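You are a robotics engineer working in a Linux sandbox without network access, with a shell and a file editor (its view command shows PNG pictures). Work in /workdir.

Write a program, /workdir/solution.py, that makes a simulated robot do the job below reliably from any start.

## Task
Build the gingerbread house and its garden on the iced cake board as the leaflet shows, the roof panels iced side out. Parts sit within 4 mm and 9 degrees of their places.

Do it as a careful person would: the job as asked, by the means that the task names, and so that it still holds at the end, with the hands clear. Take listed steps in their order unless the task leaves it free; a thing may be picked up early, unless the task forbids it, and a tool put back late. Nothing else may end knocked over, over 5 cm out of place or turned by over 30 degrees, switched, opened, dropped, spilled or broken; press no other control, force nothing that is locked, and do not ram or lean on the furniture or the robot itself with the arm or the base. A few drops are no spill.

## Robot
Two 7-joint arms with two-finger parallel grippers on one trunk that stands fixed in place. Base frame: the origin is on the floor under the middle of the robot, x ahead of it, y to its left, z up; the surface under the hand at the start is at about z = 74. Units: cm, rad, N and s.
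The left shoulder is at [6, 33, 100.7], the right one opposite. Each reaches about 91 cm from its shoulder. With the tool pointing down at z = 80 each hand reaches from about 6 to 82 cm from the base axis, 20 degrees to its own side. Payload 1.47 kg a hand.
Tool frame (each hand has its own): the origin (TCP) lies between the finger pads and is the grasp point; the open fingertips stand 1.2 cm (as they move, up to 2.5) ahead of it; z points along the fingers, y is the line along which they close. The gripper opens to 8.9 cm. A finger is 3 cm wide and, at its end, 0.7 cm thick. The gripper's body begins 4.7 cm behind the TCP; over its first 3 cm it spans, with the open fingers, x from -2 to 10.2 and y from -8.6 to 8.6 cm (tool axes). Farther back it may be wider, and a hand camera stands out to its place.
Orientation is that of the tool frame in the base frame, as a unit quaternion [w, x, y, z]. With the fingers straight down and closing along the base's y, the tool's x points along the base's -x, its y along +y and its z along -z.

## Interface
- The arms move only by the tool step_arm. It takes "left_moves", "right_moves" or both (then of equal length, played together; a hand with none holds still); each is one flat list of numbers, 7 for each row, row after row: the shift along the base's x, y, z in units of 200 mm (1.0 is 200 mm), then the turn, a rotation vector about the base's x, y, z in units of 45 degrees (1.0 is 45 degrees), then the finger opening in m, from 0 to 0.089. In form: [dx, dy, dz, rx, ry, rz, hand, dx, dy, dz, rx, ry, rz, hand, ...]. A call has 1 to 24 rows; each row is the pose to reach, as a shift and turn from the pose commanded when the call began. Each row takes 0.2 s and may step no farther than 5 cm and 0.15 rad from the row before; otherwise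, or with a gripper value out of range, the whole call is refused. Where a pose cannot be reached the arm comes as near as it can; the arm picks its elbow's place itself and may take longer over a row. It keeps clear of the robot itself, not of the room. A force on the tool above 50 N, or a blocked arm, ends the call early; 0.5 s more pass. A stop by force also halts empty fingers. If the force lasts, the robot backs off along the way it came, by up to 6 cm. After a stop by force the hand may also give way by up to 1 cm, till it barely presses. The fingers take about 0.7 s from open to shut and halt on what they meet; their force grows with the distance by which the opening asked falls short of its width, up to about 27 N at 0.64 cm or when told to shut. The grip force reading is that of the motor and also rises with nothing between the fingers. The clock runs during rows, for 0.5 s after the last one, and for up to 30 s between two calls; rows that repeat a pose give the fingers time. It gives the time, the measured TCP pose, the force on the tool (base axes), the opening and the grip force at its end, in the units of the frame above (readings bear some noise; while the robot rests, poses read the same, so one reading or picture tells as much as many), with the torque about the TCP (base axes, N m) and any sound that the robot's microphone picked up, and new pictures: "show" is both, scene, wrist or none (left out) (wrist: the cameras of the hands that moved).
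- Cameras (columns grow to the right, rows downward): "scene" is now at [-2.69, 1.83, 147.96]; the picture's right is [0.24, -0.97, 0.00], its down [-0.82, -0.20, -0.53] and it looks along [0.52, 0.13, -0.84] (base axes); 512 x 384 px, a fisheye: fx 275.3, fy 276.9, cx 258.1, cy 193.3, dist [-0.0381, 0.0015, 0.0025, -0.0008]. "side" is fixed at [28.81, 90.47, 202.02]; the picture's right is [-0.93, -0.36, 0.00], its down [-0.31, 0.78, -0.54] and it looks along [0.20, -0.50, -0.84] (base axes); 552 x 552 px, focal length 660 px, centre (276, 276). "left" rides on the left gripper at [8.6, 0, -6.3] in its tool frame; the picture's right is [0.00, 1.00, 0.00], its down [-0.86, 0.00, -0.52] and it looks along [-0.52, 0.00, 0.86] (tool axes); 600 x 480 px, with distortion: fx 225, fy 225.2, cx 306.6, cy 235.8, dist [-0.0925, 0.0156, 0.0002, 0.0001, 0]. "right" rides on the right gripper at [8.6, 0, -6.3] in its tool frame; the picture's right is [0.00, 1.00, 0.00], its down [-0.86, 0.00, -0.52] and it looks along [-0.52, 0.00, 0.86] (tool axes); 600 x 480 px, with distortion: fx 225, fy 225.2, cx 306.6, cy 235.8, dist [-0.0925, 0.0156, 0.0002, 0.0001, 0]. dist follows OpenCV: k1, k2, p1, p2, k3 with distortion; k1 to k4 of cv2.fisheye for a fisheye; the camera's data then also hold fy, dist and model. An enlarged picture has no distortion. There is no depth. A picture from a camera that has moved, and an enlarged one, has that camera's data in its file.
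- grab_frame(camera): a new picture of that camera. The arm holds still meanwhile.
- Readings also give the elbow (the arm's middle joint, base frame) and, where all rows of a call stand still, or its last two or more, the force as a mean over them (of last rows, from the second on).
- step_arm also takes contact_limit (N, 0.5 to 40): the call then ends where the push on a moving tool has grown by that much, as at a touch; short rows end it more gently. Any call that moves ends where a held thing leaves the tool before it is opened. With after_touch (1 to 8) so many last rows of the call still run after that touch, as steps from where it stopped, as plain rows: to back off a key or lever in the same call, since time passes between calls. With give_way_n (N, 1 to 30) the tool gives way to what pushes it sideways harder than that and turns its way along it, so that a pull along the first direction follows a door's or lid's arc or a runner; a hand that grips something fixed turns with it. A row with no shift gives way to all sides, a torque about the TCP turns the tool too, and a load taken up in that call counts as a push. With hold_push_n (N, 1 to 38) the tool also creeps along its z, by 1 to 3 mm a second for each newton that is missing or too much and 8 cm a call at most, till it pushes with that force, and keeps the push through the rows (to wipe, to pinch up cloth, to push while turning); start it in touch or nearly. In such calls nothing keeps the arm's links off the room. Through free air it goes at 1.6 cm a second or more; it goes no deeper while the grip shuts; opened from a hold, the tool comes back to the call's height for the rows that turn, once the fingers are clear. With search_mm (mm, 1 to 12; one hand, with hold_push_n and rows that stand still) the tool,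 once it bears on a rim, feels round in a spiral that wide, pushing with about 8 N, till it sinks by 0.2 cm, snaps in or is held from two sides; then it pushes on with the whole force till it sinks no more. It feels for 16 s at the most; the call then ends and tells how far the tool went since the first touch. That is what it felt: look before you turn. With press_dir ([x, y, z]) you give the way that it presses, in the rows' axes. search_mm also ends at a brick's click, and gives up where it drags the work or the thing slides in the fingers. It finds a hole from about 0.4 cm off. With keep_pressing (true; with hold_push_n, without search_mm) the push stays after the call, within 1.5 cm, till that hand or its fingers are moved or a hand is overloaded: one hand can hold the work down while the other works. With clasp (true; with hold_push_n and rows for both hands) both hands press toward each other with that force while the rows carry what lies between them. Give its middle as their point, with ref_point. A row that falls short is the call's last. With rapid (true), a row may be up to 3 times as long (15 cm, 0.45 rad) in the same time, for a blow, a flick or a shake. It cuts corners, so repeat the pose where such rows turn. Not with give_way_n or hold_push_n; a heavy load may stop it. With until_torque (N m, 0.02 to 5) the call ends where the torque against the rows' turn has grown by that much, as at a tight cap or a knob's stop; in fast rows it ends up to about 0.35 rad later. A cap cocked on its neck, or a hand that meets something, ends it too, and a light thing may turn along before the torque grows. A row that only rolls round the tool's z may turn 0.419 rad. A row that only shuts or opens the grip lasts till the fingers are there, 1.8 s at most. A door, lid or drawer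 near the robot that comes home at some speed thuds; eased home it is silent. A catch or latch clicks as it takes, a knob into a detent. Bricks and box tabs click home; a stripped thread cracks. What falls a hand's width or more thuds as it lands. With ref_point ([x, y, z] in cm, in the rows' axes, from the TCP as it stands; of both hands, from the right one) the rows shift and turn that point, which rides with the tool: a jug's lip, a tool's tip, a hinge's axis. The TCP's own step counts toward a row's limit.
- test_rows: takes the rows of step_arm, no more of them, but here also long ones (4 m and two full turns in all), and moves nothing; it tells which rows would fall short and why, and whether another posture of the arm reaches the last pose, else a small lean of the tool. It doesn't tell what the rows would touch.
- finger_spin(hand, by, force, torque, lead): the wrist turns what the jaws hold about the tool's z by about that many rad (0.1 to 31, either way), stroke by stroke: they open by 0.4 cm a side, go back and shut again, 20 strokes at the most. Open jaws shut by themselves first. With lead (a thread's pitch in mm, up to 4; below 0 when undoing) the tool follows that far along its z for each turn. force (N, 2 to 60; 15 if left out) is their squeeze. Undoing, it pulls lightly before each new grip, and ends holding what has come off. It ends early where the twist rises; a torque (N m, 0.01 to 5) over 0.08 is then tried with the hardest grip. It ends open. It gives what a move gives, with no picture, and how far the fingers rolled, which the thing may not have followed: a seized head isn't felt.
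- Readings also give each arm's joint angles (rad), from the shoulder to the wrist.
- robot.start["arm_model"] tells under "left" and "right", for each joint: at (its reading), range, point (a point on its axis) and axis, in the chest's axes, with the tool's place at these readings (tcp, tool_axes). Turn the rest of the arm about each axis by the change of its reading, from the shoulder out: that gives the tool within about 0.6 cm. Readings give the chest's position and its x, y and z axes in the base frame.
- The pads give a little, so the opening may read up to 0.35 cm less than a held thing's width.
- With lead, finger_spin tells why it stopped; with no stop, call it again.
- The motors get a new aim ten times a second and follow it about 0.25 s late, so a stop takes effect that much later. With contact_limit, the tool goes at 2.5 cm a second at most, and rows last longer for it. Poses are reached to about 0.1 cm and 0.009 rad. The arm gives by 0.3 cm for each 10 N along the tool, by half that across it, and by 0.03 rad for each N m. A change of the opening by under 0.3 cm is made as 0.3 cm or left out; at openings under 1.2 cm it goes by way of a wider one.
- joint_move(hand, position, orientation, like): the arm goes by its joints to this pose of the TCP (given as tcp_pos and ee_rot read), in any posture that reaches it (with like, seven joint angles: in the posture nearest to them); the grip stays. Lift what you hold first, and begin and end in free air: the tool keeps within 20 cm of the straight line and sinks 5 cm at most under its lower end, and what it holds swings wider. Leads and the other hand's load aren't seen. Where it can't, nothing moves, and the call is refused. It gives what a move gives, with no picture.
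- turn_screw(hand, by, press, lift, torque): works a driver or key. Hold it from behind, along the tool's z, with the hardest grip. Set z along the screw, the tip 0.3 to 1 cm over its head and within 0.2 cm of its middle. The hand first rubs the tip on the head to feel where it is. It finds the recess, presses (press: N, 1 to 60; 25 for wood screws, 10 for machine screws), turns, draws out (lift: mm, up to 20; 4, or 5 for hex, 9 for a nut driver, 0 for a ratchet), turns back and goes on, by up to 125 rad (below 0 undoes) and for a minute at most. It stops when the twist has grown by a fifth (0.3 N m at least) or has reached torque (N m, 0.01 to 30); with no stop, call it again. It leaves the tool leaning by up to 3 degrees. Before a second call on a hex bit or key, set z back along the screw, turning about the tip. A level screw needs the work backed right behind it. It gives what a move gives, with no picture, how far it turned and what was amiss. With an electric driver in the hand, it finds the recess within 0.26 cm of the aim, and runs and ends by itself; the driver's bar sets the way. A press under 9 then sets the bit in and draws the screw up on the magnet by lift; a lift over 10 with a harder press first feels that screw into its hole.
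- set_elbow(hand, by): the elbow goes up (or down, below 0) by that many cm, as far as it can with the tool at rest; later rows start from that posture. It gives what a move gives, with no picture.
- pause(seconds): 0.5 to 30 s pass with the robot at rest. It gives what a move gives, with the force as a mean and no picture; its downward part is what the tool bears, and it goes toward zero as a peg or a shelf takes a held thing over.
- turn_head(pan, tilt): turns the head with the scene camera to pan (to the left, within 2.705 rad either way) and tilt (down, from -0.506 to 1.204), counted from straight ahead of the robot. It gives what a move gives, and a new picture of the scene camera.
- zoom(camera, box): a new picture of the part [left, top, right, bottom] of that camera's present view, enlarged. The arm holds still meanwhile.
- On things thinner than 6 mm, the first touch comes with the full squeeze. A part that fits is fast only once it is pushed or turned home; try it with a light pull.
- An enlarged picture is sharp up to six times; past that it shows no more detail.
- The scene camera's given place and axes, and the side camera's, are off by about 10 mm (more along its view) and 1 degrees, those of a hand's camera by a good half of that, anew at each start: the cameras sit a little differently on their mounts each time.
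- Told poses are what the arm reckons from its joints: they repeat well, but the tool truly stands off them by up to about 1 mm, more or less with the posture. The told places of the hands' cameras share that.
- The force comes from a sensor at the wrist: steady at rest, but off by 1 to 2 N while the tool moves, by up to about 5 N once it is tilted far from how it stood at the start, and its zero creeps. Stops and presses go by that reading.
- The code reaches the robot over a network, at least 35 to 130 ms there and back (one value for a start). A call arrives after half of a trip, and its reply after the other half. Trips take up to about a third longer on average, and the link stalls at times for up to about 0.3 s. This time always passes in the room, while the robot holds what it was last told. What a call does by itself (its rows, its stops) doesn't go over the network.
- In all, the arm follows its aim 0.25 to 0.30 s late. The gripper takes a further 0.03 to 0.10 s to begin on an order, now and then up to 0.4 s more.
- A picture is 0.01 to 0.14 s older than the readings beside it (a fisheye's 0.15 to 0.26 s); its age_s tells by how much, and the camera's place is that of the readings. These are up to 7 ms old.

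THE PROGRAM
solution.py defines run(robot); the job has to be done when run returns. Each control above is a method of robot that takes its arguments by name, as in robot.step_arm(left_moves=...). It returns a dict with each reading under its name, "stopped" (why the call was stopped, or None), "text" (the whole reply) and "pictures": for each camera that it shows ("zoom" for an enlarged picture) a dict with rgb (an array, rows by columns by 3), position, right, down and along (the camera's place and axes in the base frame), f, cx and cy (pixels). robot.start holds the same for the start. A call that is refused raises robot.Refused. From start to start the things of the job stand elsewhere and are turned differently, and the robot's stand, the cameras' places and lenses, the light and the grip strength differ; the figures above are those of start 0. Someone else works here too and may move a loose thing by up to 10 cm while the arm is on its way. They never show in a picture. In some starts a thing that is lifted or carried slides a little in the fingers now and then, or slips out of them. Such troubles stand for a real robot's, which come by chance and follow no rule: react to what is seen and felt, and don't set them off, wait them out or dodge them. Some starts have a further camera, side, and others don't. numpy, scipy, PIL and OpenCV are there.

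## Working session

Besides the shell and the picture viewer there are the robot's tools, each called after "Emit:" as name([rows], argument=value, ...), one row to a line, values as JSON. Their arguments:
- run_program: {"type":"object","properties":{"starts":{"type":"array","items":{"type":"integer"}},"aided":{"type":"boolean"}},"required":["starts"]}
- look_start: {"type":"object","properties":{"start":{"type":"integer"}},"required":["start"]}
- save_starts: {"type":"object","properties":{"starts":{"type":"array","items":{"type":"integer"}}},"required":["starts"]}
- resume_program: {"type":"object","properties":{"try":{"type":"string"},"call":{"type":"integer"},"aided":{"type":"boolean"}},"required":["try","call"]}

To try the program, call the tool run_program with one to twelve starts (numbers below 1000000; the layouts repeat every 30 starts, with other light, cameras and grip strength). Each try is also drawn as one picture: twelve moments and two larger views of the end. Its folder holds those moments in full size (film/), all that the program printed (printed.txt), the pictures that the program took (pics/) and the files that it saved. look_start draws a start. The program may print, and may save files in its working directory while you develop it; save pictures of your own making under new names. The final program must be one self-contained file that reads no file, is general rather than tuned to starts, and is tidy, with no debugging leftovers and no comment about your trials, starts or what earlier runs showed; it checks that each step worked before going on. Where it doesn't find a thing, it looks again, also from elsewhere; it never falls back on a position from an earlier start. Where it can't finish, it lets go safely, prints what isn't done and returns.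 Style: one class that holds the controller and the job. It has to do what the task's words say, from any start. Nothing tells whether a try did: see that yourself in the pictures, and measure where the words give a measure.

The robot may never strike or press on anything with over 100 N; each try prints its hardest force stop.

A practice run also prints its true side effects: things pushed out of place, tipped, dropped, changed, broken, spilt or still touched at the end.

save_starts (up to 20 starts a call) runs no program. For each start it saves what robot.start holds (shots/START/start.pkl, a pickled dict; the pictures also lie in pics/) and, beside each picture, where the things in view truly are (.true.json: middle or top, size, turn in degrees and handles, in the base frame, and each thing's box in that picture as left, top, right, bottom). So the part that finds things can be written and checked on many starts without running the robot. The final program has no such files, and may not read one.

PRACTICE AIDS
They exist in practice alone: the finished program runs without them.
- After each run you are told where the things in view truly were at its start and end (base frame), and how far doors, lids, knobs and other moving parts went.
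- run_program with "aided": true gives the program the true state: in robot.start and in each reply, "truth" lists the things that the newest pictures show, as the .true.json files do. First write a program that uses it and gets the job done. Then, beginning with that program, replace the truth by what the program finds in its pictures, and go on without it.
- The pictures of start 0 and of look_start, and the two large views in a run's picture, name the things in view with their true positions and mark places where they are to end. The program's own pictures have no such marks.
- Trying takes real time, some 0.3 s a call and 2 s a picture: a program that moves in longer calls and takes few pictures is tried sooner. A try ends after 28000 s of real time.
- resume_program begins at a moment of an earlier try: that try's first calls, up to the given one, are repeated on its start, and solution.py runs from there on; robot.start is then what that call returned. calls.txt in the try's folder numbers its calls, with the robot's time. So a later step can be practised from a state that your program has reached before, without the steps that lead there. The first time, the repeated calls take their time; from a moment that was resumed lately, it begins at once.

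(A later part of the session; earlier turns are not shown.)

```bash
cd /workdir; cat src/g_ready.py src/h_layout.py src/j_panels.py
```

```text
    # ------------------------------------------------------------ getting ready

    def calibrate(self, hand):
        """Finds how the camera sits on its hand, from views of the board with the hand turned about."""
        point, sightings, worst = apply(self.board.local, (0, 0, ICING)), [], np.inf
        for pose in self.all_round(hand, point, 20, (5, 25, 40, 50), 5, spin=1):
            view = self.look_from(hand, pose, point, 15)
            if self.track(self.board, view):
                sightings.append((view.told, self.eye(view) @ self.board.local))
                worst = self.reconcile(hand, sightings)
        if len(sightings) < 3 or worst > 8:
            raise Trouble(f"the {hand.name} camera's views of the board do not agree")

    def reconcile(self, hand, sightings):
        """Fits the camera's mount and the board's place to pairs of a told camera pose and the board as seen.

        Gives the worst miss, in units of what the arm is usually off.
        """
        def misses(x):
            board = self.board.local @ frame(*x[6:8], yaw=x[8])
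            return np.concatenate([x[:6] / 0.6, *(six_of(inv(board) @ told @ nudge(x[:6]) @ seen) / np.repeat([0.05, 0.15], 3)
                                                  for told, seen in sightings)])

        best = least_squares(misses, np.r_[hand.mount, 0, 0, 0])
        hand.mount, self.board.local = best.x[:6], self.board.local @ frame(*best.x[6:8], yaw=best.x[8])
        return np.abs(best.fun).max()

    def track(self, plate, view):
        """Fits a plate to a new picture, and searches the picture if it is not where it was."""
        before, enough = plate.local, 0.7 if plate is self.board else 0.5
        for reach in (0.6, 2.0):
            if self.fit_plate(plate, view, reach) > enough:
                return True
            plate.local = before
        view.tint = view.hand.tint
        if self.search_plate(plate, [view]) > enough:
            return True
        plate.local = before
        return False

    def inspect(self, plate, hand):
        """Looks a plate up, from farther off if it is not where it was."""
        for distance, radius in ((24, 17), (34, 34)):
            if self.track(plate, self.look_at(hand, raised(plate.local, 2)[:3, 3], radius, distance)):
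                return
        raise Trouble(f"the {plate.name} is not to be seen")

    def confirm(self, plate, hand):
        """A picture from where the hand is, which must show the plate about where it was."""
        before, view = plate.local, self.snap(hand)
        if not self.track(plate, view):
            self.inspect(plate, hand)
        elif np.abs(apply(inv(before) @ plate.local, plate.bodies[0][0].verts) - plate.bodies[0][0].verts).max() < 1.5:
            return view
        raise Trouble(f"the {plate.name} has moved")

    def survey(self):
        """Finds the table, the board, the racks and the gumdrops."""
        for hand in self.hands:
            self.fold(hand, hand.rest)
        views = [self.overview(hand, x, y) for hand, spots in ((self.right, ((45, -20), (66, -18))),
                                                               (self.left, ((45, 28), (66, 24)))) for x, y in spots]
        for plate in self.plates:
            if self.search_plate(plate, views) < 0.35:
                raise Trouble(f"the {plate.name} is not to be found")
        self.map_table(views)
        for rack in self.plates[1:]:
            self.calibrate(rack.hand)
            self.inspect(rack, rack.hand)
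        self.map_table(views)
        for gumdrop in (part for part in self.parts if part.soft):
            seen = [point for view in views for point in self.blobs(view, gumdrop)]
            if seen:
                point = max(seen, key=lambda point: sum(norm(point - other) < 2 for other in seen))
                self.attach(gumdrop, self.carrier_at(point), self.rest_poses(point)[0][0])
            else:
                self.find(gumdrop)

    # ------------------------------------------------------------ bringing the plates within reach

    def strays(self):
        """The parts that stand or lie on the table itself."""
        return [part for part in self.parts if part.on is None and part.local is not None]

    def corners(self, thing):
        """The outline of a plate on the table, or of a square round a part."""
        if any(thing is plate for plate in self.plates):
            return apply(thing.local, thing.bodies[0][0].verts)[:, :2]
        return self.middle(thing)[:2] + (thing.size / 2 + 0.3) * grid((-1, 1), (-1, 1))

    def apart(self, a, b, offsets):
        """The gap between the outlines of two things, with b shifted by the offsets."""
        axes = np.array([(np.cos(turn), np.sin(turn)) for thing in (a, b)
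                         for turn in np.radians(heading(self.pose(thing)[:3, 0]) + np.arange(0, 360, 90))])
        gaps = (self.corners(b) @ axes.T).min(0) - (self.corners(a) @ axes.T).max(0)
        return np.max(gaps + offsets[..., :2] @ axes.T, axis=-1)

    def passes(self, a, b, start, end, margin=1.5):
        """Whether b gets by a on its way from one offset to another."""
        start, end = np.broadcast_arrays(start, end)
        least = min(margin, self.apart(a, b, np.zeros(2)) - 0.2)
        return self.apart(a, b, np.linspace(start, end, 14)).min(0) > least

    def effort(self, plate, shifts):
        """For each shift of a plate, how hard the work at it would be, and the shift itself."""
        far = norm(shifts, axis=1)
        total = 0.35 * far + 3 * (far > 0)
        for part in self.parts:
            if part.done or part.soft or plate is not self.board and (part.rack is not plate or part.loose):
                continue
            spots, lift = (self.places(part), part.entry + 2) if plate is self.board else ([part.home], 8)
            total += np.min([cost + sum(self.strain(part.rack.hand, shifted(raised(plate.local @ spot @ grasp, up), shifts))
                                        for up in (0, lift)) / 2
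                             for spot in spots for cost, grasp in self.grasps(part)], axis=0)
        room = cv2.erode(np.uint8(self.table & ~self.barred), disc(1.5 / CELL))
        on_table = sample(room, on_plan(self.corners(plate) + shifts[:, None, :2]), cv2.INTER_NEAREST).all(1)
        total[~on_table & (far > 0)] = np.inf
        for stray in self.strays():
            total += (30 if stray.stuck else 3) * ~self.passes(stray, plate, 0, shifts)
        return total

    def plan_layout(self):
        """The shifts, in their order, that bring every part and place within easy reach."""
        shifts = grid(np.arange(-36, 10, 1.5), np.arange(-30, 30.1, 1.5), (0,))
        efforts = [self.effort(plate, shifts) for plate in self.plates]
        best, plan = np.inf, None
        for index in np.argsort(efforts[0])[:250]:
            total, moves, board = efforts[0][index], [(self.board, shifts[index])], shifts[index]
            if total + efforts[1].min() + efforts[2].min() >= best:
                break
            for rack, effort in zip(self.plates[1:], efforts[1:]):
                before = self.passes(self.board, rack, 0, shifts) & self.passes(self.board, rack, shifts, shifts - board)
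                after = self.passes(self.board, rack, 0, -board) & self.passes(self.board, rack, -board, shifts - board)
                tight = np.maximum(5 - self.apart(self.board, rack, shifts - board), 0) ** 2 / 5
                costs = np.where(before | after, effort + tight, np.inf)
                choice = np.argmin(costs)
                total += costs[choice]
                moves.insert(len(moves) if after[choice] else 0, (rack, shifts[choice]))
            (first, one), (second, other) = (move for move in moves if move[0] is not self.board)
            if total < best and self.passes(first, second, 0, -one) and self.passes(first, second, -one, other - one):
                best, plan = total, moves
        if plan is None:
            raise Trouble("the board and the racks cannot be brought within reach")
        return [(plate, shift) for plate, shift in plan if shift.any()]

    def arrange(self):
        """Draws the board and the racks within easy reach, after clearing parts out of their way."""
        self.release()
        plan = self.plan_layout()
        log("   layout", [(plate.name, shift) for plate, shift in plan])
        swept = np.zeros(PLAN.size[::-1], np.uint8)
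        for plate, shift in plan:
            outline = on_plan(np.vstack([self.corners(plate), self.corners(plate) + shift[:2]]))
            cv2.fillConvexPoly(swept, cv2.convexHull(np.int32(outline)), 1)
        for plate, shift in plan:
            for stray in self.strays():
                if not (stray.stuck or self.passes(stray, plate, 0, shift)):
                    self.find(stray)
                    self.ferry(stray, swept > 0)
            self.drawn.append((plate, plate.local[:3, 3]))
            self.slide(plate, plate.local[:3, 3] + shift)

    def put_back(self):
        """Slides the board and the racks back to where they stood, as far as their ways are free."""
        while self.drawn:
            plate, origin = self.drawn[-1]
            others = [other for other in self.plates + self.strays() if other is not plate]
            for share in (1, 0.8, 0.6):
                shift = share * (origin - plate.local[:3, 3])
                if all(self.passes(other, plate, 0, shift, 0.3) for other in others):
                    self.slide(plate, plate.local[:3, 3] + shift)
                    break
            self.drawn.pop()

    def slide(self, plate, goal):
        """Pinches a pair of a plate's rails and draws the plate to a point of the table."""
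        for _ in range(4):
            shift = (goal - plate.local[:3, 3]) * (1, 1, 0)
            if norm(shift) < 1.0:
                return
            hand, pinch = self.choose_pinch(plate, shift)
            hand.gap = 3.2
            self.travel(hand, raised(plate.local @ pinch, 7), rest=2)
            before = plate.local
            if not self.track(plate, self.snap(hand)):
                self.inspect(plate, hand)
            if norm((plate.local - before)[:3, 3]) > 1.0:
                continue
            start = plate.local @ pinch
            self.glide(hand, raised(start, 7), raised(start, 5))
            if not self.feel(hand, raised(start, 0.3), 6, 0.3):
                self.feel(hand, raised(start, -0.35), 3, 0.08)
            log("   pinch", self.tool(hand)[2, 3] - start[2, 3], self.state[hand.name + "_contact_force"])
            if self.tool(hand)[2, 3] < start[2, 3] + 0.1 and 1.2 < self.grip(hand, 0) < 1.9:
                self.attach(plate, hand)
                self.glide(hand, shifted(self.tool(hand), shift), stride=1.2)
                self.attach(plate, None)
            self.grip(hand, 2.8)
            self.lift(hand, 7, rest=2)
            if not self.track(plate, self.snap(hand)):
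                self.inspect(plate, hand)
        raise Trouble(f"the {plate.name} does not slide")

    def choose_pinch(self, plate, shift):
        """The hand and its pose, in the plate's frame, for a pull that runs near the plate's middle."""
        relief, options = self.relief(), []
        for part in self.parts:
            if part.name not in ("wall", "fence", "man", "roof panel") or plate is not self.board and part.rack is not plate:
                continue
            if plate is self.board and part.name == "roof panel":
                continue
            spot, spare = part.place if plate is self.board else part.home, part.foot / 2 - 1.5
            spare = min(spare, 1.2) if plate is self.board else spare
            for along, turn, hand in itertools.product((-spare, -spare / 2, 0, spare / 2, spare), (0, 180), self.hands):
                pinch = spot @ hand_pose(along, 0, 2.68, turn)
                pose = plate.local @ pinch
                lever = abs(np.cross(unit(shift), pose[:3, 3] - plate.local[:3, 3])[2])
                way = shifted(pose, np.outer((0, 0.5, 1, 0, 1), shift) + np.outer((0, 0, 0, 7, 7), (0, 0, 1)))
                twists = self.wrist(hand, way).twist
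                cost = lever / 3 + self.strain(hand, way).max() + 0.3 * (hand is not self.busy)
                if cost < np.inf and np.ptp(twists) < 90:
                    options.append((cost + self.crowding(hand, pose, 3.2, relief) / 2, hand, pinch))
        cost, hand, pinch = min(options, key=lambda option: option[0], default=(np.inf, None, None))
        if cost == np.inf:
            raise Trouble(f"no hold on the {plate.name}")
        return hand, pinch


    # ------------------------------------------------------------ choosing how to hold a part

    @staticmethod
    def grasps(part):
        """The tool's poses, in a part's frame, with which the part can go into its place; each with its cost."""
        if part.name == "candy stick":
            return [(abs(x) / 2 + 5 * up, hand_pose(x, 0, part.grip + up, turn))
                    for turn in (0, 180) for x in (0, -2, 2, -4, 4) for up in (0, 0.15)]
        leans = (0,) if part.name == "roof panel" else (0, -12, 12, -24, 24)
        return [((lean / 12) ** 2, hand_pose(0, 0, part.grip, turn, lean)) for turn in (0, 180) for lean in leans]

    def holds(self, part):
        """All ways to hold a panel or the stick: by its faces from any side, or edge to edge."""
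        holds = [Record(cost=cost, grasp=grasp, gap=3.0, width=part.width) for cost, grasp in self.grasps(part)]
        middle = part.cloud.mean(0)
        for turn, lean, overlap in itertools.product((0, 180), range(0, 360, 15), (3.2, 2.0)):
            aimed = hand_pose(*middle, turn, lean)
            rim = apply(inv(aimed), part.bodies[0][0].verts)[:, 2].min()
            holds.append(Record(cost=3.7 - overlap, grasp=aimed @ frame(z=rim + overlap - 2.5), gap=3.0, width=part.width))
        for (height, across, width, gap), face, turn, lean in itertools.product(
                part.spans, (0, 180), (0, 180), (-55, -45, -30, 30, 45, 55)):
            corner = frame(z=height, yaw=face, roll=90) @ hand_pose(0, 0, 0.08 - THICK / 2, across + turn, lean)
            grasp = corner @ frame(x=-1.5 * np.sign(lean), z=-fingertip(width))
            holds.append(Record(cost=1.5, grasp=grasp, gap=gap, width=width))
        return holds

    @staticmethod
    def places(part):
        """Where on the board a part is let go. A roof panel stands steeper then, to leave the finger room."""
        if part.name == "roof panel":
            return [part.place @ frame(y=THICK / 2, z=0.13, roll=11) @ frame(y=-THICK / 2)]
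        return [raised(part.place, 0.45 * (part.name == "candy stick")) @ frame(yaw=yaw)
                for yaw in range(0, 360, 15 if part.soft else 180)]

    def choose_place(self, hand, part, grasp, relief):
        """The cost of putting a part down with a grasp, and which way round that is done best."""
        options = []
        for place in self.places(part):
            pose = self.board.local @ place @ grasp
            cost = self.strain(hand, pose) + self.strain(hand, raised(pose, part.entry + 1))
            if cost < np.inf and part.soft:
                cost += self.crowding(hand, raised(pose, 0.3), 2.6, relief)
            elif cost < np.inf:
                cost += self.crowding(hand, pose, 2.0, relief, part.name not in ("roof panel", "candy stick"))
            options.append((cost, place))
        return min(options, key=lambda option: option[0])

    def plan_placing(self, part):
        """The best way to take a part as it stands and bring it straight to its place."""
        if part.soft:
            return self.plan_gumdrop(part, (self.board.local @ part.place)[None, :3, 3], part.entry + 0.05, (0,))
        hand, relief, best = part.rack.hand, self.relief(part), Record(cost=np.inf)
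        for cost, grasp in self.grasps(part):
            pose = self.pose(part) @ grasp
            cost += self.strain(hand, pose) + self.strain(hand, raised(pose, 6)) + self.crowding(hand, pose, 3.0, relief)
            if cost < best.cost and pose[2, 2] < -0.6:
                onward, place = self.choose_place(hand, part, grasp, relief)
                twists = self.wrist(hand, np.array([self.tool(hand), pose, self.board.local @ place @ grasp])).twist
                cost += onward + np.abs(np.diff(twists)).sum() / 400
                if cost < best.cost:
                    best = Record(cost=cost, hand=hand, grasp=grasp, gap=3.0, width=part.width,
                                  place=self.board.local @ place)
        return best

    def free_spots(self, near, radius, avoid=None, part=None):
        """Points of the bare table with room round them, the nearest first."""
        bare = self.table & (self.relief(part).exact < TABLE + 0.2) & (True if avoid is None else ~avoid)
        room = cv2.distanceTransform(np.uint8(bare), cv2.DIST_L2, 3) * CELL
        points = plan_points(8)[room[::8, ::8] > radius]
        return points[np.argsort(norm((points - near)[:, :2], axis=1))]

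    def free_hands(self, point):
        """The hands that hold nothing, the one that is handier for a point first."""
        hands = [hand for hand in self.hands if self.load(hand) is None]
        return sorted(hands, key=lambda hand: norm(point - hand.shoulder) - 12 * (hand is self.busy))

    def easiest(self, hand, poses, gap, relief, extra=0):
        """The cost of the best of many tool poses, and that pose."""
        poses = poses.reshape(-1, 4, 4)
        costs = self.strain(hand, poses) + self.strain(hand, raised(poses, 6)) + extra
        best, choice = np.inf, None
        for index in np.argsort(costs)[:48]:
            if costs[index] < best:
                cost = costs[index] + self.crowding(hand, raised(poses[index], 0.1), gap, relief)
                if cost < best:
                    best, choice = cost, poses[index]
        return best, choice

    def plan_gumdrop(self, gumdrop, points, rim, tilts):
        """The best way to take a gumdrop and stand it on one of some points.

        The fingertips stay over a rim there. Let go at one of the tilts, it rocks back upright.
        Without tilts it is only moved, and put down as it lay.
        """
        pose, relief = self.pose(gumdrop), self.relief(gumdrop)
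        waist = apply(pose, (0, 0, WAIST))
        up = pose[:3, 2] if tilts else np.array([0.0, 0.0, 1.0])
        facings = [TURNS] if up[2] > 0.98 else [frame(yaw=heading(up) + yaw)[None] for yaw in (0, 180)]
        best = Record(cost=np.inf)
        for facing, lean, tilt, offset in itertools.product(facings, range(-60, 49, 6), tilts or [0], (0, -0.55, 0.55, -1.1, 1.1)):
            axis = (facing[0] @ hand_pose(0, 0, 0, 0, lean))[:3, :3].T @ up
            upright = lean if len(facing) > 1 else np.degrees(np.arctan2(-axis[0], -axis[2]))
            onward = upright - np.sign(upright) * tilt
            height = WAIST * np.cos(np.radians(tilt)) + 0.9 * np.sin(np.radians(tilt)) + 0.16 * (not tilts)
            leans = np.radians([lean, onward])
            rooms = np.array([waist[2] - self.floor_at(waist) - 0.1 - gumdrop.entry * (gumdrop.on is self.board), height - rim])
            depth = np.min((rooms - 1.5 * np.abs(np.sin(leans)) + offset * np.sin(leans)) / np.cos(leans))
            cost = np.sum(leans ** 2) * 2 + (tilt / 20) ** 2 + offset ** 2 / 3 + (max(0.5 - depth, 0) / 0.2) ** 2
            if abs(onward) > 62 or depth < 0.1 or cost > best.cost:
                continue
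            pad = frame(-offset, 0, depth - 2.5)
            for hand in self.free_hands(waist):
                there, take = self.easiest(hand, shifted(facing @ hand_pose(0, 0, 0, 0, lean) @ pad, waist), 3.0, relief)
                if cost + there < best.cost:
                    goals = shifted(TURNS @ hand_pose(0, 0, height, 0, onward) @ pad, points[:, None])
                    back, goal = self.easiest(hand, goals, 2.6, relief)
                    total = cost + there + back + 0.3 * (hand is not self.busy)
                    if total < best.cost:
                        place = goal @ inv(take) @ pose
                        best = Record(cost=total, hand=hand, grasp=inv(pose) @ take, gap=3.0, width=gumdrop.width,
                                      place=place, rest=level(place, TABLE) if tilts else place)
        return best

    def access(self, places, hands, relief, holds):
        """For each of many places of a part, the cost of getting at it there with one of some holds."""
        ways = list(itertools.product(hands, holds))
        if not ways or not len(places):
            return np.inf
        strains = np.array([self.strain(hand, places @ hold.grasp) for hand, hold in ways])
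        costs = np.full(len(places), np.inf)
        for index in np.argsort(strains.min(0))[:300]:
            way = strains[:, index].argmin()
            hand, hold = ways[way]
            pose = raised(places[index] @ hold.grasp, 0.1)
            costs[index] = strains[way, index] + self.crowding(hand, pose, hold.gap, relief)
        return costs

    def plan_turning(self, part, points):
        """The best way to bring a panel or the stick onto one of some points: upright, on its side or flat.

        It is put down so that a hand gets at it for the next step.
        """
        def downward(attitude, hold):
            return -attitude[2, :3] @ hold.grasp[:3, 2]

        def suits(attitude, hold):
            return downward(attitude, hold) > 0.55 and apply(attitude @ hold.grasp, hand_skin(hold.gap)[0])[:, 2].min() > -0.05

        def resting(attitude):
            corners = apply(attitude, part.bodies[0][0].verts)
            return shifted(attitude, -np.r_[corners.mean(0)[:2], corners[:, 2].min()])

        pose, relief, holds, best = self.pose(part), self.relief(part), self.holds(part), Record(cost=np.inf)
        attitudes = [(int(pitch % 180 > 0), resting(frame(pitch=pitch))) for pitch in part.stands]
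        attitudes += [(2, resting(frame(roll=roll))) for roll in (-90, 90) if part.spans]
        for rank, attitude in attitudes:
            if best.cost < 30 * rank:
                break
            places = shifted(TURNS @ attitude, points[:, None]).reshape(-1, 4, 4)
            suited = [hold for hold in holds if suits(attitude, hold)]
            if rank:
                onward = [hold for hold in suited if any(suits(aim, hold) for better, aim in attitudes if better < rank)]
            else:
                onward = [hold for hold in suited if downward(attitude, hold) > 0.99]
            extra = self.access(places, self.hands if rank else [part.rack.hand], relief, onward)
            for hold, hand in itertools.product(suited, self.free_hands(pose[:3, 3])):
                steep = np.array([downward(pose, hold), downward(attitude, hold)])
                cost = 30 * rank + hold.cost + 4 * np.sum((1 - steep) ** 2) + 0.3 * (hand is not self.busy)
                if steep[0] > 0.55 and cost < best.cost:
                    cost += self.easiest(hand, pose @ hold.grasp, hold.gap, relief)[0]
                    if cost < best.cost:
                        back, goal = self.easiest(hand, places @ hold.grasp, hold.gap, relief, extra)
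                        if cost + back < best.cost:
                            place = goal @ inv(hold.grasp)
                            best = Record(cost=cost + back, hand=hand, grasp=hold.grasp, gap=hold.gap, width=hold.width,
                                          place=place, rest=place)
        return best
```

```bash
cd /workdir; cat src/k_loose.py src/l_handle.py
```

```text
    # ------------------------------------------------------------ finding loose parts

    def rest_poses(self, point):
        """How a gumdrop may rest with its middle at a point, each way with the slack that is left to it."""
        standing = frame(*point[:2], self.floor_at(point))
        lying = [standing @ frame(z=0.85, yaw=yaw, pitch=93) @ frame(z=-0.8) for yaw in range(0, 360, 45)]
        return [(standing, (1, 1, 0, 0, 0, 0))] + [(pose, (0, 1, 1, 30, 0, 0)) for pose in lying]

    def recognise(self, gumdrop, views, point):
        """Fits a gumdrop to close pictures: standing, lying or, failing that, leaning on something."""
        (standing, slack), *lying = self.rest_poses(point)
        leaning = (0.5, 0.5, 0.5, 25, 25, 0)
        results = []
        for pose, slack in [(standing, slack), (standing, leaning), *lying, *((pose, leaning) for pose, _ in lying)]:
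            gumdrop.on, gumdrop.local = None, pose
            results.append((self.fit(gumdrop, views, slack, 0.45) - 0.08 * (slack is leaning), gumdrop.local))
            support, best = max(results, key=lambda result: result[0])
            if support > (0.9 if len(results) < 2 + len(lying) else 0.75):
                break
        self.attach(gumdrop, self.carrier_at(point), best)
        if support < 0.45:
            self.lose(gumdrop)
        return support >= 0.45

    def examine_gumdrop(self, hand, gumdrop, point):
        views = self.circle(hand, point, 5, 14, (10, 30, 45, 60), 2)
        return any(self.recognise(gumdrop, views, seen) for view in views for seen in self.blobs(view, gumdrop)[:2])

    def agreement(self, part, clues, poses):
        """For many poses of a part, how well it lies on its colour and covers the unexplained patches."""
        total = 0
        for clue in clues:
            seen = np.float32(self.eye(clue.view) @ poses)
            points = np.float32(part.cloud) @ seen[:, :3, :3].mT + seen[:, None, :3, 3]
            pixels = np.float32(project(clue.view, points))
            hidden = ~inside(clue.view, pixels) | (sample(clue.near, pixels, cv2.INTER_NEAREST) * (points[..., 2] - 0.8) > 1)
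            total += np.where(hidden, 0.7, sample(clue.colour, pixels)).mean(1) / len(clues)
            squares = (dot(pixels, pixels)[..., None] - 2 * pixels @ clue.spots.T).min(1) + dot(clue.spots, clue.spots)
            apart = np.sqrt(np.abs(squares)) * points[..., 2].mean(1, keepdims=True) / clue.view.f
            total += clue.weight * np.mean(1 / (1 + (apart / (0.3 + part.size / 16)) ** 4), axis=1)
        return total - np.maximum(TABLE - (poses[:, 2, :3] @ part.cloud.T).min(1) - poses[:, 2, 3], 0)

    def climb(self, part, clues, poses):
        """Betters each of some poses by random steps that grow finer. Gives them with the best first."""
        middle = frame(*part.cloud.mean(0))
        for step in np.geomspace(1, 0.1, 18):
            steps = self.chance.normal(0, step * np.repeat([part.size / 16, 14], 3), (len(poses), 10, 6))
            steps[:, 0] = 0
            tried = poses[:, None] @ middle @ nudge(steps) @ inv(middle)
            merits = self.agreement(part, clues, tried.reshape(-1, 4, 4)).reshape(len(poses), -1)
            poses = tried[np.arange(len(poses)), merits.argmax(1)]
        return poses[np.argsort(-merits.max(1))]

    def clues(self, part, views):
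        """For each picture that shows an unexplained patch of a part's colour, what it tells of the part."""
        clues = []
        for view in views:
            every, fresh, near = self.stains(view, part)
            count, labels, stats, _ = cv2.connectedComponentsWithStats(cv2.morphologyEx(fresh, cv2.MORPH_OPEN, disc(1)))
            if count > 1:
                areas = stats[1:, cv2.CC_STAT_AREA]
                spots = np.argwhere(np.isin(labels, 1 + np.flatnonzero(areas > areas.max() / 4)))[:, ::-1]
                clues.append(Record(view=view, near=np.float32(near), colour=cv2.GaussianBlur(np.float32(every), (0, 0), 2),
                                    spots=np.float32(self.chance.choice(spots, 40)), weight=len(spots) ** 0.5))
        total = sum(clue.weight for clue in clues)
        for clue in clues:
            clue.weight /= total
        return clues

    def locate(self, part, views, point, guess):
        """Finds a panel or the stick, in whatever attitude, from several pictures of a point."""
        clues = self.clues(part, views)
        if len(clues) < 2:
            return False
        middle = frame(*part.cloud.mean(0))
        spread = self.chance.normal(0, (2, 2, 3, 90, 90, 90), (1500, 6))
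        poses = shifted(nudge(spread), point + (0, 0, 2)) @ inv(middle)
        poses = self.climb(part, clues, poses[np.argsort(-self.agreement(part, clues, poses))[:20]])
        poses = self.climb(part, clues, np.array([poses[0] @ middle @ frame(pitch=pitch) @ inv(middle)
                                                  for pitch in range(0, 360, 20)]))
        starts = []
        for pose in poses:
            if len(starts) < 3 and all(angle_between(pose[:3, 2], other[:3, 2]) > 30 for other in starts):
                starts.append(pose)
        results = []
        for start in starts + [guess] * (guess is not None):
            part.local = start
            support = self.fit(part, views, (0.6, 0.6, 0.6, 8, 8, 8), 0.6)
            merit = self.agreement(part, clues, part.local[None])[0]
            log("   located", round(merit, 2), round(support, 2), pose_text(part.local))
            results.append((merit + support / 2, part.local))
        merit, pose = max(results, key=lambda result: result[0])
        part.local = None
        return merit > 1.7 and self.note(part, pose)

    def examine_panel(self, hand, part, point, guess):
        """Tries the poses in which a panel or the stick is likely to be, and then all others."""
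        views = self.circle(hand, point + (0, 0, 2), 3 + 0.7 * part.size, 12 + part.size, (10, 25, 40, 55), 3)
        middle = part.cloud.mean(0)
        for pose in (guess, self.board.local @ part.place, part.rack.local @ part.home):
            if views and pose is not None and norm((apply(pose, middle) - point)[:2]) < 3:
                part.local = pose
                support = self.fit(part, views, (0.4, 0.4, 0.2, 3, 3, 3), 0.5)
                log("   expected", round(support, 2), round(self.coverage(part, views), 2))
                if support > 0.65 and self.coverage(part, views) > 0.5:
                    return self.note(part, part.local)
        part.local = None
        return self.locate(part, views, point, guess)

    def note(self, part, pose):
        """Takes a fitted pose for that of a panel or the stick, as far as the part can lie so."""
        middle = frame(*part.cloud.mean(0))
        if part.name == "candy stick":
            pose = frame(*pose[:3, 3], heading(pose[:3, 0]), -np.degrees(np.arcsin(pose[2, 0])))
        elif part.name == "roof panel" and pose[2, 2] < 0:
            pose = pose @ middle @ frame(pitch=180) @ inv(middle)
        corners = apply(pose, part.bodies[0][0].verts)
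        sunk = self.floor_at(corners[corners[:, 2].argmin()]) - corners[:, 2].min()
        self.attach(part, self.carrier_at(apply(pose, middle[:3, 3])), raised(pose, np.clip(sunk, 0, 0.5)))
        return True

    def examine(self, part, point, guess=None):
        """Takes a close look at a place. Tells whether the part is there."""
        for hand in self.free_hands(point):
            part.near, hand.gap = point, 6.0
            if self.examine_gumdrop(hand, part, point) if part.soft else self.examine_panel(hand, part, point, guess):
                return True
            if self.busy is hand:
                break
        return False

    def wide_views(self, near):
        """Pictures of the whole table, one by one, beginning above a point."""
        spots = grid((42, 68), (-45, -15, 15, 45), (TABLE,))
        for spot in [np.clip(near, spots.min(0), spots.max(0)), *sorted(spots, key=lambda spot: norm(spot - near))]:
            for hand in self.free_hands(spot):
                if hand.side * spot[1] > -8:
                    hand.gap = 8.9
                    yield self.overview(hand, *spot[:2])
                    break

    def find(self, part):
        """Finds how a loose part lies: where it was last seen, or else anywhere on the table."""
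        guess = None if part.local is None else self.pose(part)
        self.lose(part)
        if guess is not None and self.examine(part, part.near, guess):
            return
        near = self.plates[2].local[:3, 3] if part.near is None else part.near
        for view in self.wide_views(near):
            if any(self.examine(part, point) for point in self.blobs(view, part)[:2]):
                return
        part.near = near
        raise Trouble(f"the {part.name} is not to be found")

    def misplacement(self, part):
        """How far a part's middle is from where it belongs, and by how much the part is turned."""
        miss = inv(self.board.local @ part.place) @ self.pose(part)
        middle = np.zeros(3) if part.soft else part.cloud.mean(0)
        lengthwise, upward = np.degrees(np.arccos(np.clip([abs(miss[0, 0]), miss[2, 2]], -1, 1)))
        angle = upward if part.soft else lengthwise if part.name == "candy stick" else max(lengthwise, upward)
        return norm(apply(miss, middle) - middle), angle

    def seated(self, part):
        distance, angle = self.misplacement(part)
        log("   misplacement", round(distance, 2), round(angle, 1))
        return distance < (0.2 if part.soft else 0.36) and angle < 5

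    # ------------------------------------------------------------ taking parts and setting them down

    def squeeze(self, hand, part, width):
        """Shuts the fingers, on a gumdrop only lightly. Tells whether the part is between them."""
        if hand.gap > width + 0.9:
            self.grip(hand, width + 0.6)
        if not part.soft:
            return -0.4 < self.grip(hand, 0) - width < 0.2 + 0.1 * width
        for gap in width - np.array([0.15, 0.19, 0.23, 0.27]):
            self.grip(hand, gap)
            if self.grip_force(hand) > 2.2 and self.opening(hand) > gap + 0.04:
                return True
            self.grip(hand, gap + 0.4)
        return False

    def close_on(self, hand, part, grasp, width):
        """Lowers the open fingers over a part, shuts them and lifts it a little."""
        pose, gap = self.pose(part) @ grasp, hand.gap
        self.servo(hand, backed(pose, max(0, self.tool(hand)[2, 3] - pose[2, 3] - 2.5)), 0.08)
        self.feel(hand, pose, 4 if part.loose else 6, 0.35)
        if norm((self.tool(hand) - pose)[:3, 3]) < 0.25 and self.squeeze(hand, part, width):
            seen = inv(self.tool(hand)) @ self.pose(part)
            part.on, part.local = hand, inv(grasp)
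            part.local[[0, 2], 3] = seen[[0, 2], 3]
            log("   gripped", hand.gap, self.opening(hand), self.grip_force(hand))
            self.lift(hand, 2, stride=0.8)
            return
        log("   missed", six_of(inv(pose) @ self.tool(hand)), self.opening(hand), self.grip_force(hand))
        self.grip(hand, gap)
        self.glide(hand, backed(self.tool(hand), 5), stride=1.5)
        part.loose = True
        raise Trouble(f"the {part.name} did not come between the fingers")

    def pick(self, part, plan):
        """Looks once more from above a part, and takes it."""
        hand = plan.hand
        hand.gap = plan.gap
        self.travel(hand, self.within_reach(hand, backed(self.pose(part) @ plan.grasp, 7)), rest=2)
        if not part.loose:
            view = self.confirm(part.rack, hand)
        else:
            view = self.snap(hand, np.vstack([self.extent(part) + 1.5 * way for way in grid((-1, 1), (-1, 1), (0,))]))
        if part.soft:
            self.fit(part, [view], (0.5, 0.5, 0, 0, 0, 0) if self.pose(part)[2, 2] > 0.7 else (0, 0.5, 0.5, 10, 0, 0), 0.5)
        elif part.name == "candy stick":
            self.fit(part, [view], (0.2, 0.2 if part.loose else 0.05, 0, 0, 0, 0.3), 0.3)
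        elif part.loose:
            flat = abs(self.pose(part)[2, 1]) > 0.7
            self.fit(part, [view], (0.2, 0, 0.2, 0, 1, 0) if flat else (0.1, 0.2, 0, 0, 0, 1), 0.3)
        log("   coverage", round(self.coverage(part, [view]), 2), self.compare(part))
        if self.coverage(part, [view]) < 0.3:
            self.lose(part)
            raise Trouble(f"the {part.name} is not where it was")
        self.close_on(hand, part, plan.grasp, plan.width)

    def let_go(self, hand, gap):
        self.grip(hand, gap)
        self.glide(hand, self.tool(hand) @ frame(z=-3.5), stride=0.6)
        self.lift(hand, 3.5, rest=2)

    def ferry(self, part, avoid=None):
        """Brings a loose part to a free and handy spot of the table, and stands it up there if it can."""
        handy = np.array([45.0, self.middle(part)[1] / 2 if part.soft else 15 * part.rack.hand.side, TABLE])
        spots = self.free_spots(handy, max(5, part.size / 2 + 1), avoid, part)[:160:4]
        plan = self.plan_gumdrop(part, spots, 0.1, (0, 15, 30)) if part.soft else self.plan_turning(part, spots)
        if part.soft and plan.cost == np.inf:
            plan = self.plan_gumdrop(part, spots, 0.1, ())
        part.stuck = plan.cost == np.inf
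        if part.stuck:
            raise OutOfReach(f"no way to take the {part.name}")
        log("   ferry", round(plan.cost, 1), plan.hand.name, plan.gap, pose_text(plan.grasp), pose_text(plan.place))
        hand = plan.hand
        self.pick(part, plan)
        goal = plan.place @ inv(part.local)
        self.travel(hand, self.within_reach(hand, raised(goal, 4)), rest=2)
        self.feel(hand, raised(goal, -0.05 if part.soft else -0.2), 3, 0.15)
        log("   set down", self.tool(hand)[2, 3] - goal[2, 3], self.compare(part))
        self.attach(part, None, plan.rest)
        self.let_go(hand, plan.gap)

    def stand(self, hand, part):
        """Stands the held part upright on a free spot of the table close by, and opens the fingers."""
        grasp, relief = inv(part.local), self.relief()
        spots = (frame(*point, heading(self.pose(part)[:3, 0]) + yaw) @ frame(z=-part.bodies[0][0].verts[:, 2].min())
                 for point in self.free_spots(self.tool(hand)[:3, 3], part.size / 2 + 2) for yaw in (0, 90, -90))
        spot = next((spot for spot in spots if self.strain(hand, raised(spot @ grasp, 5)) < 1.5
                     and self.crowding(hand, raised(spot @ grasp, 0.1), 2.0, relief) <= 1), None)
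        if spot is None:
            raise Trouble(f"no room to stand the {part.name}")
        self.travel(hand, self.within_reach(hand, raised(spot @ grasp, 4.5)), rest=2)
        self.feel(hand, raised(spot @ grasp, -0.3), 3, 0.15)
        log("   stood at", self.tool(hand)[2, 3] - (spot @ grasp)[2, 3], self.compare(part))
        self.attach(part, None, level(self.pose(part), spot[2, 3]))
        part.loose = True
        self.grip(hand, min(self.opening(hand) + 1.15, 8.9))

    def release(self):
        """Puts down whatever the hands hold: upright on a free spot, or else right below."""
        for hand in self.hands:
            part = self.load(hand)
            if part is not None:
                with contextlib.suppress(Trouble):
                    self.stand(hand, part)
                if self.held(part):
                    self.feel(hand, raised(self.tool(hand), TABLE - self.tool(hand)[2, 3]), 3, 0.4)
                    self.lose(part)
                self.let_go(hand, max(hand.gap, min(self.opening(hand) + 0.4, 8.9)))

    def regrip(self, hand, part):
        """Takes a panel anew that may have slid in the fingers."""
        grasp = inv(part.local)
        self.stand(hand, part)
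        turn, lean = 180 * round(heading(-grasp[:3, 0]) / 180), np.degrees(np.arcsin(-grasp[2, 0]))
        self.close_on(hand, part, hand_pose(0, 0, part.grip, turn, lean), part.width)

    def check_icing(self, hand, part):
        """Looks at a face of a standing roof panel, and notes which way round the panel stands."""
        face = apply(self.pose(part), grid(np.arange(-4, 4.1, 0.1), (0,), np.arange(4.5, 7.5, 0.1)))
        hand.gap = 3.0
        for side in (-1, 1):
            normal = side * self.pose(part)[:3, 1]
            bearings = heading(normal) + np.array([0, 25, -25])
            pose = next(self.vantages(hand, face.mean(0) + 0.9 * normal, 18, (35, 45, 55), bearings), None)
            if pose is not None:
                view = self.look_from(hand, pose, face.mean(0), 8)
                brown = sample(np.float32(self.coloured(view, "brown")),
                               project(view, apply(self.eye(view), face + normal * THICK / 2))).mean()
                log("   icing", side, brown, view.n)
                if brown < 0.5:
                    break
                if (brown < 0.88) != (side < 0):
                    part.local = part.local @ frame(yaw=180)
                return
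        if not part.loose:
            self.inspect(part.rack, hand)
        part.loose = True
        raise Trouble("the roof panel's faces are not to be seen")

    def sink(self, hand, part, goal, way):
        """Lowers the held part against a way into its place, feeling for it on a rim. Tells whether it may be let go."""
        def left_over():
            return (self.tool(hand) - goal)[:3, 3] @ way

        start, hooked = shifted(goal, (part.entry + 0.4) * way), part.name == "roof panel"
        touched = self.feel(hand, start, 5, 0.35)
        if not touched:
            self.servo(hand, start)
            touched = self.feel(hand, shifted(goal, -(0.45 if hooked else 0.1) * way), 3 if part.soft else 7, 0.14)
        log("   sank", six_of(inv(goal) @ self.tool(hand)), round(left_over(), 2), self.state[hand.name + "_contact_force"], self.compare(part))
        if hooked:
            return touched and left_over() < part.entry
        if part.soft or part.name == "candy stick":
            return True
        if part.entry == RAIL and RAIL / 2 - 0.05 < left_over() < RAIL + 0.2:
            self.play(hand, np.eye(4), [np.eye(4)] * 4, hold_push_n=3, search_mm=5, press_dir=[0, 0, -1])
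            log("   searched", six_of(inv(goal) @ self.tool(hand)), round(left_over(), 2), self.state[hand.name + "_contact_force"], self.compare(part))
        return left_over() < (0.28 if part.entry == RAIL else 1.0)

    def settle(self, hand, gumdrop, pose):
        """Goes back to a gumdrop whose edge has caught on its ring, and moves it the way that it leans."""
        goal = shifted(pose, 0.12 * unit(self.pose(gumdrop)[:3, 2] * (1, 1, 0)))
        self.glide(hand, pose @ frame(z=-3.5))
        self.feel(hand, pose, 3, 0.3)
        if self.squeeze(hand, gumdrop, gumdrop.width):
            self.servo(hand, raised(goal, 0.1), 0.03)
            self.feel(hand, raised(goal, -0.1), 2, 0.07)

    def verify(self, part, views):
        """Whether pictures of the board show a part in its place. If not, the part counts as loose."""
        self.attach(part, self.board, self.board.local @ part.place)
        hidden = sum(len(self.edge_marks(view, part, 0.1).points) for view in views) < 20
        support = self.fit(part, views, (0.3, 0.3, 0.1, 5, 5, 0) if part.soft else (0.4, 0.4, 0.2, 3, 3, 3), 0.5)
        log("   verify", part.name, round(support, 2), round(self.coverage(part, views), 2), hidden, self.compare(part))
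        part.loose = self.coverage(part, views) < 0.3 or not (hidden or support > 0.45 and self.seated(part))
        if not part.loose:
            part.local = part.place
        return not part.loose

    def put(self, hand, part, place):
        """Sets the held part into its place on the board and lets go, unless it does not go in."""
        def goal():
            return self.board.local @ place @ inv(part.local)

        def hover():
            return self.within_reach(hand, raised(shifted(goal(), part.entry * way), max(3.5, 7 - part.entry)))

        way = (self.board.local @ place)[:3, 2] if part.name == "roof panel" else np.array([0.0, 0.0, 1.0])
        self.travel(hand, hover(), rest=2)
        log("   hover", self.opening(hand), self.grip_force(hand), self.compare(part))
        self.confirm(self.board, hand)
        if part.soft:
            self.fit(part, [self.snap(hand, self.extent(part))], (0.1, 0.1, 0.05, 3, 3, 0), 0.3)
        if not self.sink(hand, part, goal(), way):
            self.glide(hand, shifted(self.tool(hand), 1.5 * way), hover(), stride=1.0)
            self.regrip(hand, part)
            raise Trouble(f"the {part.name} did not go into its place")
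        self.attach(part, self.board, self.board.local @ part.place)
        part.loose = True
        for tries_left in (2, 1, 0):
            pose = self.tool(hand)
            self.let_go(hand, part.width + {"roof panel": 0.6, "candy stick": 0.5}.get(part.name, 1.0))
            view = self.confirm(self.board, hand)
            if part.soft:
                view, wide = self.snap(hand, self.extent(part)), view
                view.camera = wide.camera
            if self.verify(part, [view]):
                return
            if not (tries_left and part.soft and self.misplacement(part)[0] < 0.4 and self.coverage(part, [view]) > 0.85):
                raise Trouble(f"the {part.name} does not sit in its place")
            self.settle(hand, part, pose)

    def fetch(self, part):
        """Takes a part so that it can go into its place, by way of the table if need be.

        Gives the plan for it, or nothing if the part turns out to sit in its place.
        """
        for _ in range(4):
            if part.loose:
                self.find(part)
                if self.seated(part):
                    return None
            plan = self.plan_placing(part)
            if plan.cost < np.inf and part.name == "roof panel":
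                self.check_icing(plan.hand, part)
                plan = self.plan_placing(part)
            if plan.cost < np.inf:
                log("   plan", round(plan.cost, 1), plan.hand.name, pose_text(self.pose(part)), pose_text(plan.grasp))
                self.pick(part, plan)
                return plan
            if not part.loose:
                break
            self.ferry(part)
        raise OutOfReach(f"no way to bring the {part.name} to its place")

    def install(self, part):
        """Brings a part to its place."""
        if self.held(part) and self.opening(part.on) > part.width + 1:
            self.release()
        plan = None if self.held(part) else self.fetch(part)
        if self.held(part):
            cost, place = self.choose_place(part.on, part, inv(part.local), self.relief())
            if cost == np.inf and plan is None:
                raise OutOfReach(f"no way to place the {part.name}")
            self.put(part.on, part, place if cost < np.inf else inv(self.board.local) @ plan.place)
```

```bash
cd /workdir; cat src/m_job.py src/z_dev.py dev/s2.py dev/s3.py dev/show.py; ls runs | tail -15
```

```text
    # ------------------------------------------------------------ the whole job

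    def persist(self, step, *arguments):
        """Does a step, and begins it anew after a trouble."""
        trouble = None
        for _ in range(8):
            try:
                if isinstance(trouble, OutOfReach) and step != self.arrange:
                    self.arrange()
                return step(*arguments)
            except (Trouble, self.robot.Refused) as error:
                trouble = error
                log("TROUBLE", trouble); self.mark("trouble")
        raise Trouble(str(trouble))

    def review(self):
        """Looks the board over from several sides, and reopens the steps that no longer hold."""
        point = apply(self.board.local, (0, 0, ICING + 3))
        hand = self.free_hands(point)[0]
        hand.gap = 8.9
        self.inspect(self.board, hand)
        views = self.circle(hand, apply(self.board.local, (0, 0, ICING + 3)), 17, 24, (20, 35, 50), 3)
        if not views:
            raise Trouble("the board is not to be seen")
        for part in self.parts:
            part.done = part.done and self.verify(part, views)

    def finish(self, part):
        """Installs a part, unless that would mean pulling it out from under another."""
        if any(other.done and other.name == CARRIES.get(part.name) for other in self.parts):
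            self.find(part)
            if not self.seated(part):
                raise Trouble(f"the {part.name} has shifted under the parts on it")
        else:
            self.install(part)
        self.attach(part, self.board, self.board.local @ part.place)
        part.done, part.loose = True, False

    def work(self):
        self.persist(self.survey)
        self.mark("surveyed")
        self.persist(self.arrange)
        self.mark("arranged")
        self.build()

    def build(self):
        for _ in range(3):
            for part in self.parts:
                if not part.done:
                    self.persist(self.finish, part)
                    self.mark("put " + part.name)
            self.persist(self.put_back)
            self.mark("back")
            self.persist(self.review)
            if all(part.done for part in self.parts):
                return

    def run(self):
        """Does the job, takes the hands away, and tells what is left undone."""
        for step in (self.work, self.release, self.put_back, self.withdraw):
            try:
                step()
            except (Trouble, self.robot.Refused) as trouble:
                print(f"Gave up: {trouble}.")
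        undone = [part.name for part in self.parts if not part.done]
        print(f"Not done: {', '.join(undone)}." if undone else "The house and its garden are built.")


def run(robot):
    Builder(robot).run()


# ======== development harness ========
import pickle, time, os, traceback, json
np.set_printoptions(suppress=True, linewidth=200, precision=2)
LOG = open('log.txt', 'w')
def log(*a):
    print(*a, file=LOG, flush=True)
class Counting:
    def __init__(s, robot, n=0): s.robot = robot; s.n = n; s.start = robot.start; s.Refused = robot.Refused; s.t = 0
    def __getattr__(s, name):
        def call(**k):
            r = getattr(s.robot, name)(**k); s.n += 1; s.t = r.get('t', s.t)
            if r.get('stopped'): log(f'   #{s.n} stopped:', r['stopped'][:90])
            for line in r.get('text', '').split('\n'):
                if any(w in line.lower() for w in ('sound', 'heard', 'microphone', 'short', 'slid')): log(f'   #{s.n} text:', line[:200])
            return r
        return call
def overlay(b, v, k=1):
    bodies, near, owner = b.draw(v); im = cv2.resize(v.rgb[:, :, ::-1], None, fx=k, fy=k, interpolation=cv2.INTER_CUBIC)
    for i, body in enumerate(bodies):
        pts, out = outline_points(v, body.shape, body.pose, 4); c = apply(body.pose, pts); px = project(v, c)
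        if not len(px): continue
        ok = inside(v, px) & (sample(owner, px - 1.5 * out, cv2.INTER_NEAREST) == i) & (1 / np.maximum(sample(near, px - 1.5 * out, cv2.INTER_NEAREST), 1e-6) > c[:, 2] - 1.5)
        q = np.rint((px[ok] + 0.5) * k - 0.5).astype(int); im[q[:, 1], q[:, 0]] = (0, 255, 255) if body.thing is None else (255, 0, 255) if body.colour in ('rail', 'green', 'icing') else (0, 255, 0)
    return im[::-1, ::-1].copy()
def pose_text(P):
    return f'{P[:3,3]} ypr {Rotation.from_matrix(P[:3,:3]).as_euler("ZYX",degrees=True)}'
BOARD_OFF = np.zeros(3)
class Dev(Builder):
    def new_view(self, hand, picture):
        v = super().new_view(hand, picture); v.rgb = picture['rgb']; v.n = getattr(self.robot, 'n', 0)
        if hasattr(self.robot, 'n'):
            pickle.dump(dict(picture=picture, hand=hand.name, world=self.dump()), open(f'v{v.n:04d}.pkl', 'wb'))
        return v
    def dump(self):
        d = {k: v for k, v in self.__dict__.items() if k not in ('robot', 'views')}
        d['state'] = {k: v for k, v in self.state.items() if k not in ('pictures', 'text', 'arm_model')}
        import zlib
        return zlib.compress(pickle.dumps(d), 1)
    def restore(self, blob):
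        import zlib
        self.__dict__.update(pickle.loads(zlib.decompress(blob)))
        for t in self.parts:
            t.__dict__.update(vars(KINDS[t.name]))
            if not hasattr(t, 'stuck'): t.stuck = False
        if not hasattr(self, 'chance'):
            self.chance = np.random.default_rng(0); self.drawn = [(p, p.home) for p in self.drawn]
    def compare(self, thing):
        T = self.state.get('truth')
        if not T or 'gumdrop' in thing.name or 'rack' in thing.name or thing.local is None: return ''
        V = np.vstack([sh.verts for sh, _ in thing.bodies]); P = self.pose(thing); c = apply(P, (V.min(0) + V.max(0)) / 2)
        t = min((t for t in T if thing.name in t['name']), key=lambda t: norm(t['centre'] - c), default=None)
        if t is None: return ''
        B = next((q for q in T if 'board' in q['name']), None); extra = ''
        if B is not None and hasattr(thing, 'place') and thing.on is self.board:
            yaw = heading(self.board.local[:3, 0]); yaw += (B['yaw'] - yaw + 90) % 180 - 90
            TB = frame(*B['centre'][:2], TABLE, yaw) @ shifted(np.eye(4), BOARD_OFF)
            extra = f" TRUE {apply(inv(TB), t['centre']) - apply(thing.place, (V.min(0) + V.max(0)) / 2)}"
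        return extra + f" true-belief {(t['centre'] - c) @ P[:3, :3]} yaw {(t['yaw'] - heading(P[:3, 0]) + 90) % 180 - 90:.1f} tilt {t['tilt']}"
    def servo(self, hand, goal, within=0.05):
        n = self.robot.n; super().servo(hand, goal, within); log(f'   servo {self.robot.n - n}x', six_of(inv(goal) @ self.tool(hand)))
    def reconcile(self, hand, sightings):
        w = super().reconcile(hand, sightings); log('   mount', hand.name, len(sightings), hand.mount, round(w, 1), self.compare(self.board)); return w
    def mark(self, name):
        open(f'c{self.robot.n:04d}.pkl', 'wb').write(self.dump())
        log(f'== #{self.robot.n} t={self.robot.t:.0f} cpu={time.process_time():.0f} real={time.time()-T0:.0f} {name}')
    def fit(self, thing, views, slack, reach):
        before = thing.local; s = super().fit(thing, views, slack, reach)
        if not getattr(self, 'quiet', 0): log(f'   fit {thing.name} v{[v.n for v in views]} reach {reach} support {s:.2f} moved {six_of(inv(before) @ thing.local)}', self.compare(thing))
        if hasattr(self.robot, 'n'): cv2.imwrite(f'v{views[-1].n:04d}.jpg', overlay(self, views[-1]))
        return s
T0 = time.time()
def run(robot):
    b = Dev.__new__(Dev) if RESUME else Dev(Counting(robot))
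    if RESUME:
        state = robot.start; b.robot = Counting(robot)
        base = f'/workdir/runs/{RESUME[0]}/%s{RESUME[1]:04d}.pkl'
        b.restore(open(base % 'c', 'rb').read() if os.path.exists(base % 'c') else pickle.load(open(base % 'v', 'rb'))['world']); b.robot.n = RESUME[1]
        if 'left_tcp_pos' in state: b.state = state
    try:
        script(b)
    except Exception:
        log(traceback.format_exc()); print(traceback.format_exc()[-300:])
    b.mark('end')
def script(b):
    log('cwd', os.getcwd())
    b.run()
def script(b):
    b.work=b.build; b.run()
import re,sys,glob
def show(r,pat,before,after,k=0):
    L=[l for l in open(glob.glob(f'/workdir/runs/{r}*')[0]+'/log.txt').read().split('\n') if 'servo' not in l]
    i=[j for j,l in enumerate(L) if re.search(pat,l)][k]
    for l in L[max(i-before,0):i+after]: print(re.sub(' +',' ',l)[:165])
a=sys.argv; show(a[1],a[2],int(a[3]),int(a[4]),int(a[5]) if len(a)>5 else 0)
025_start33
025_start35
025_start37
025_start38
025_start39
025_start6
026_start30
026_start31
026_start32
026_start34
026_start35
026_start36
026_start38
026_start39
027_start36
```

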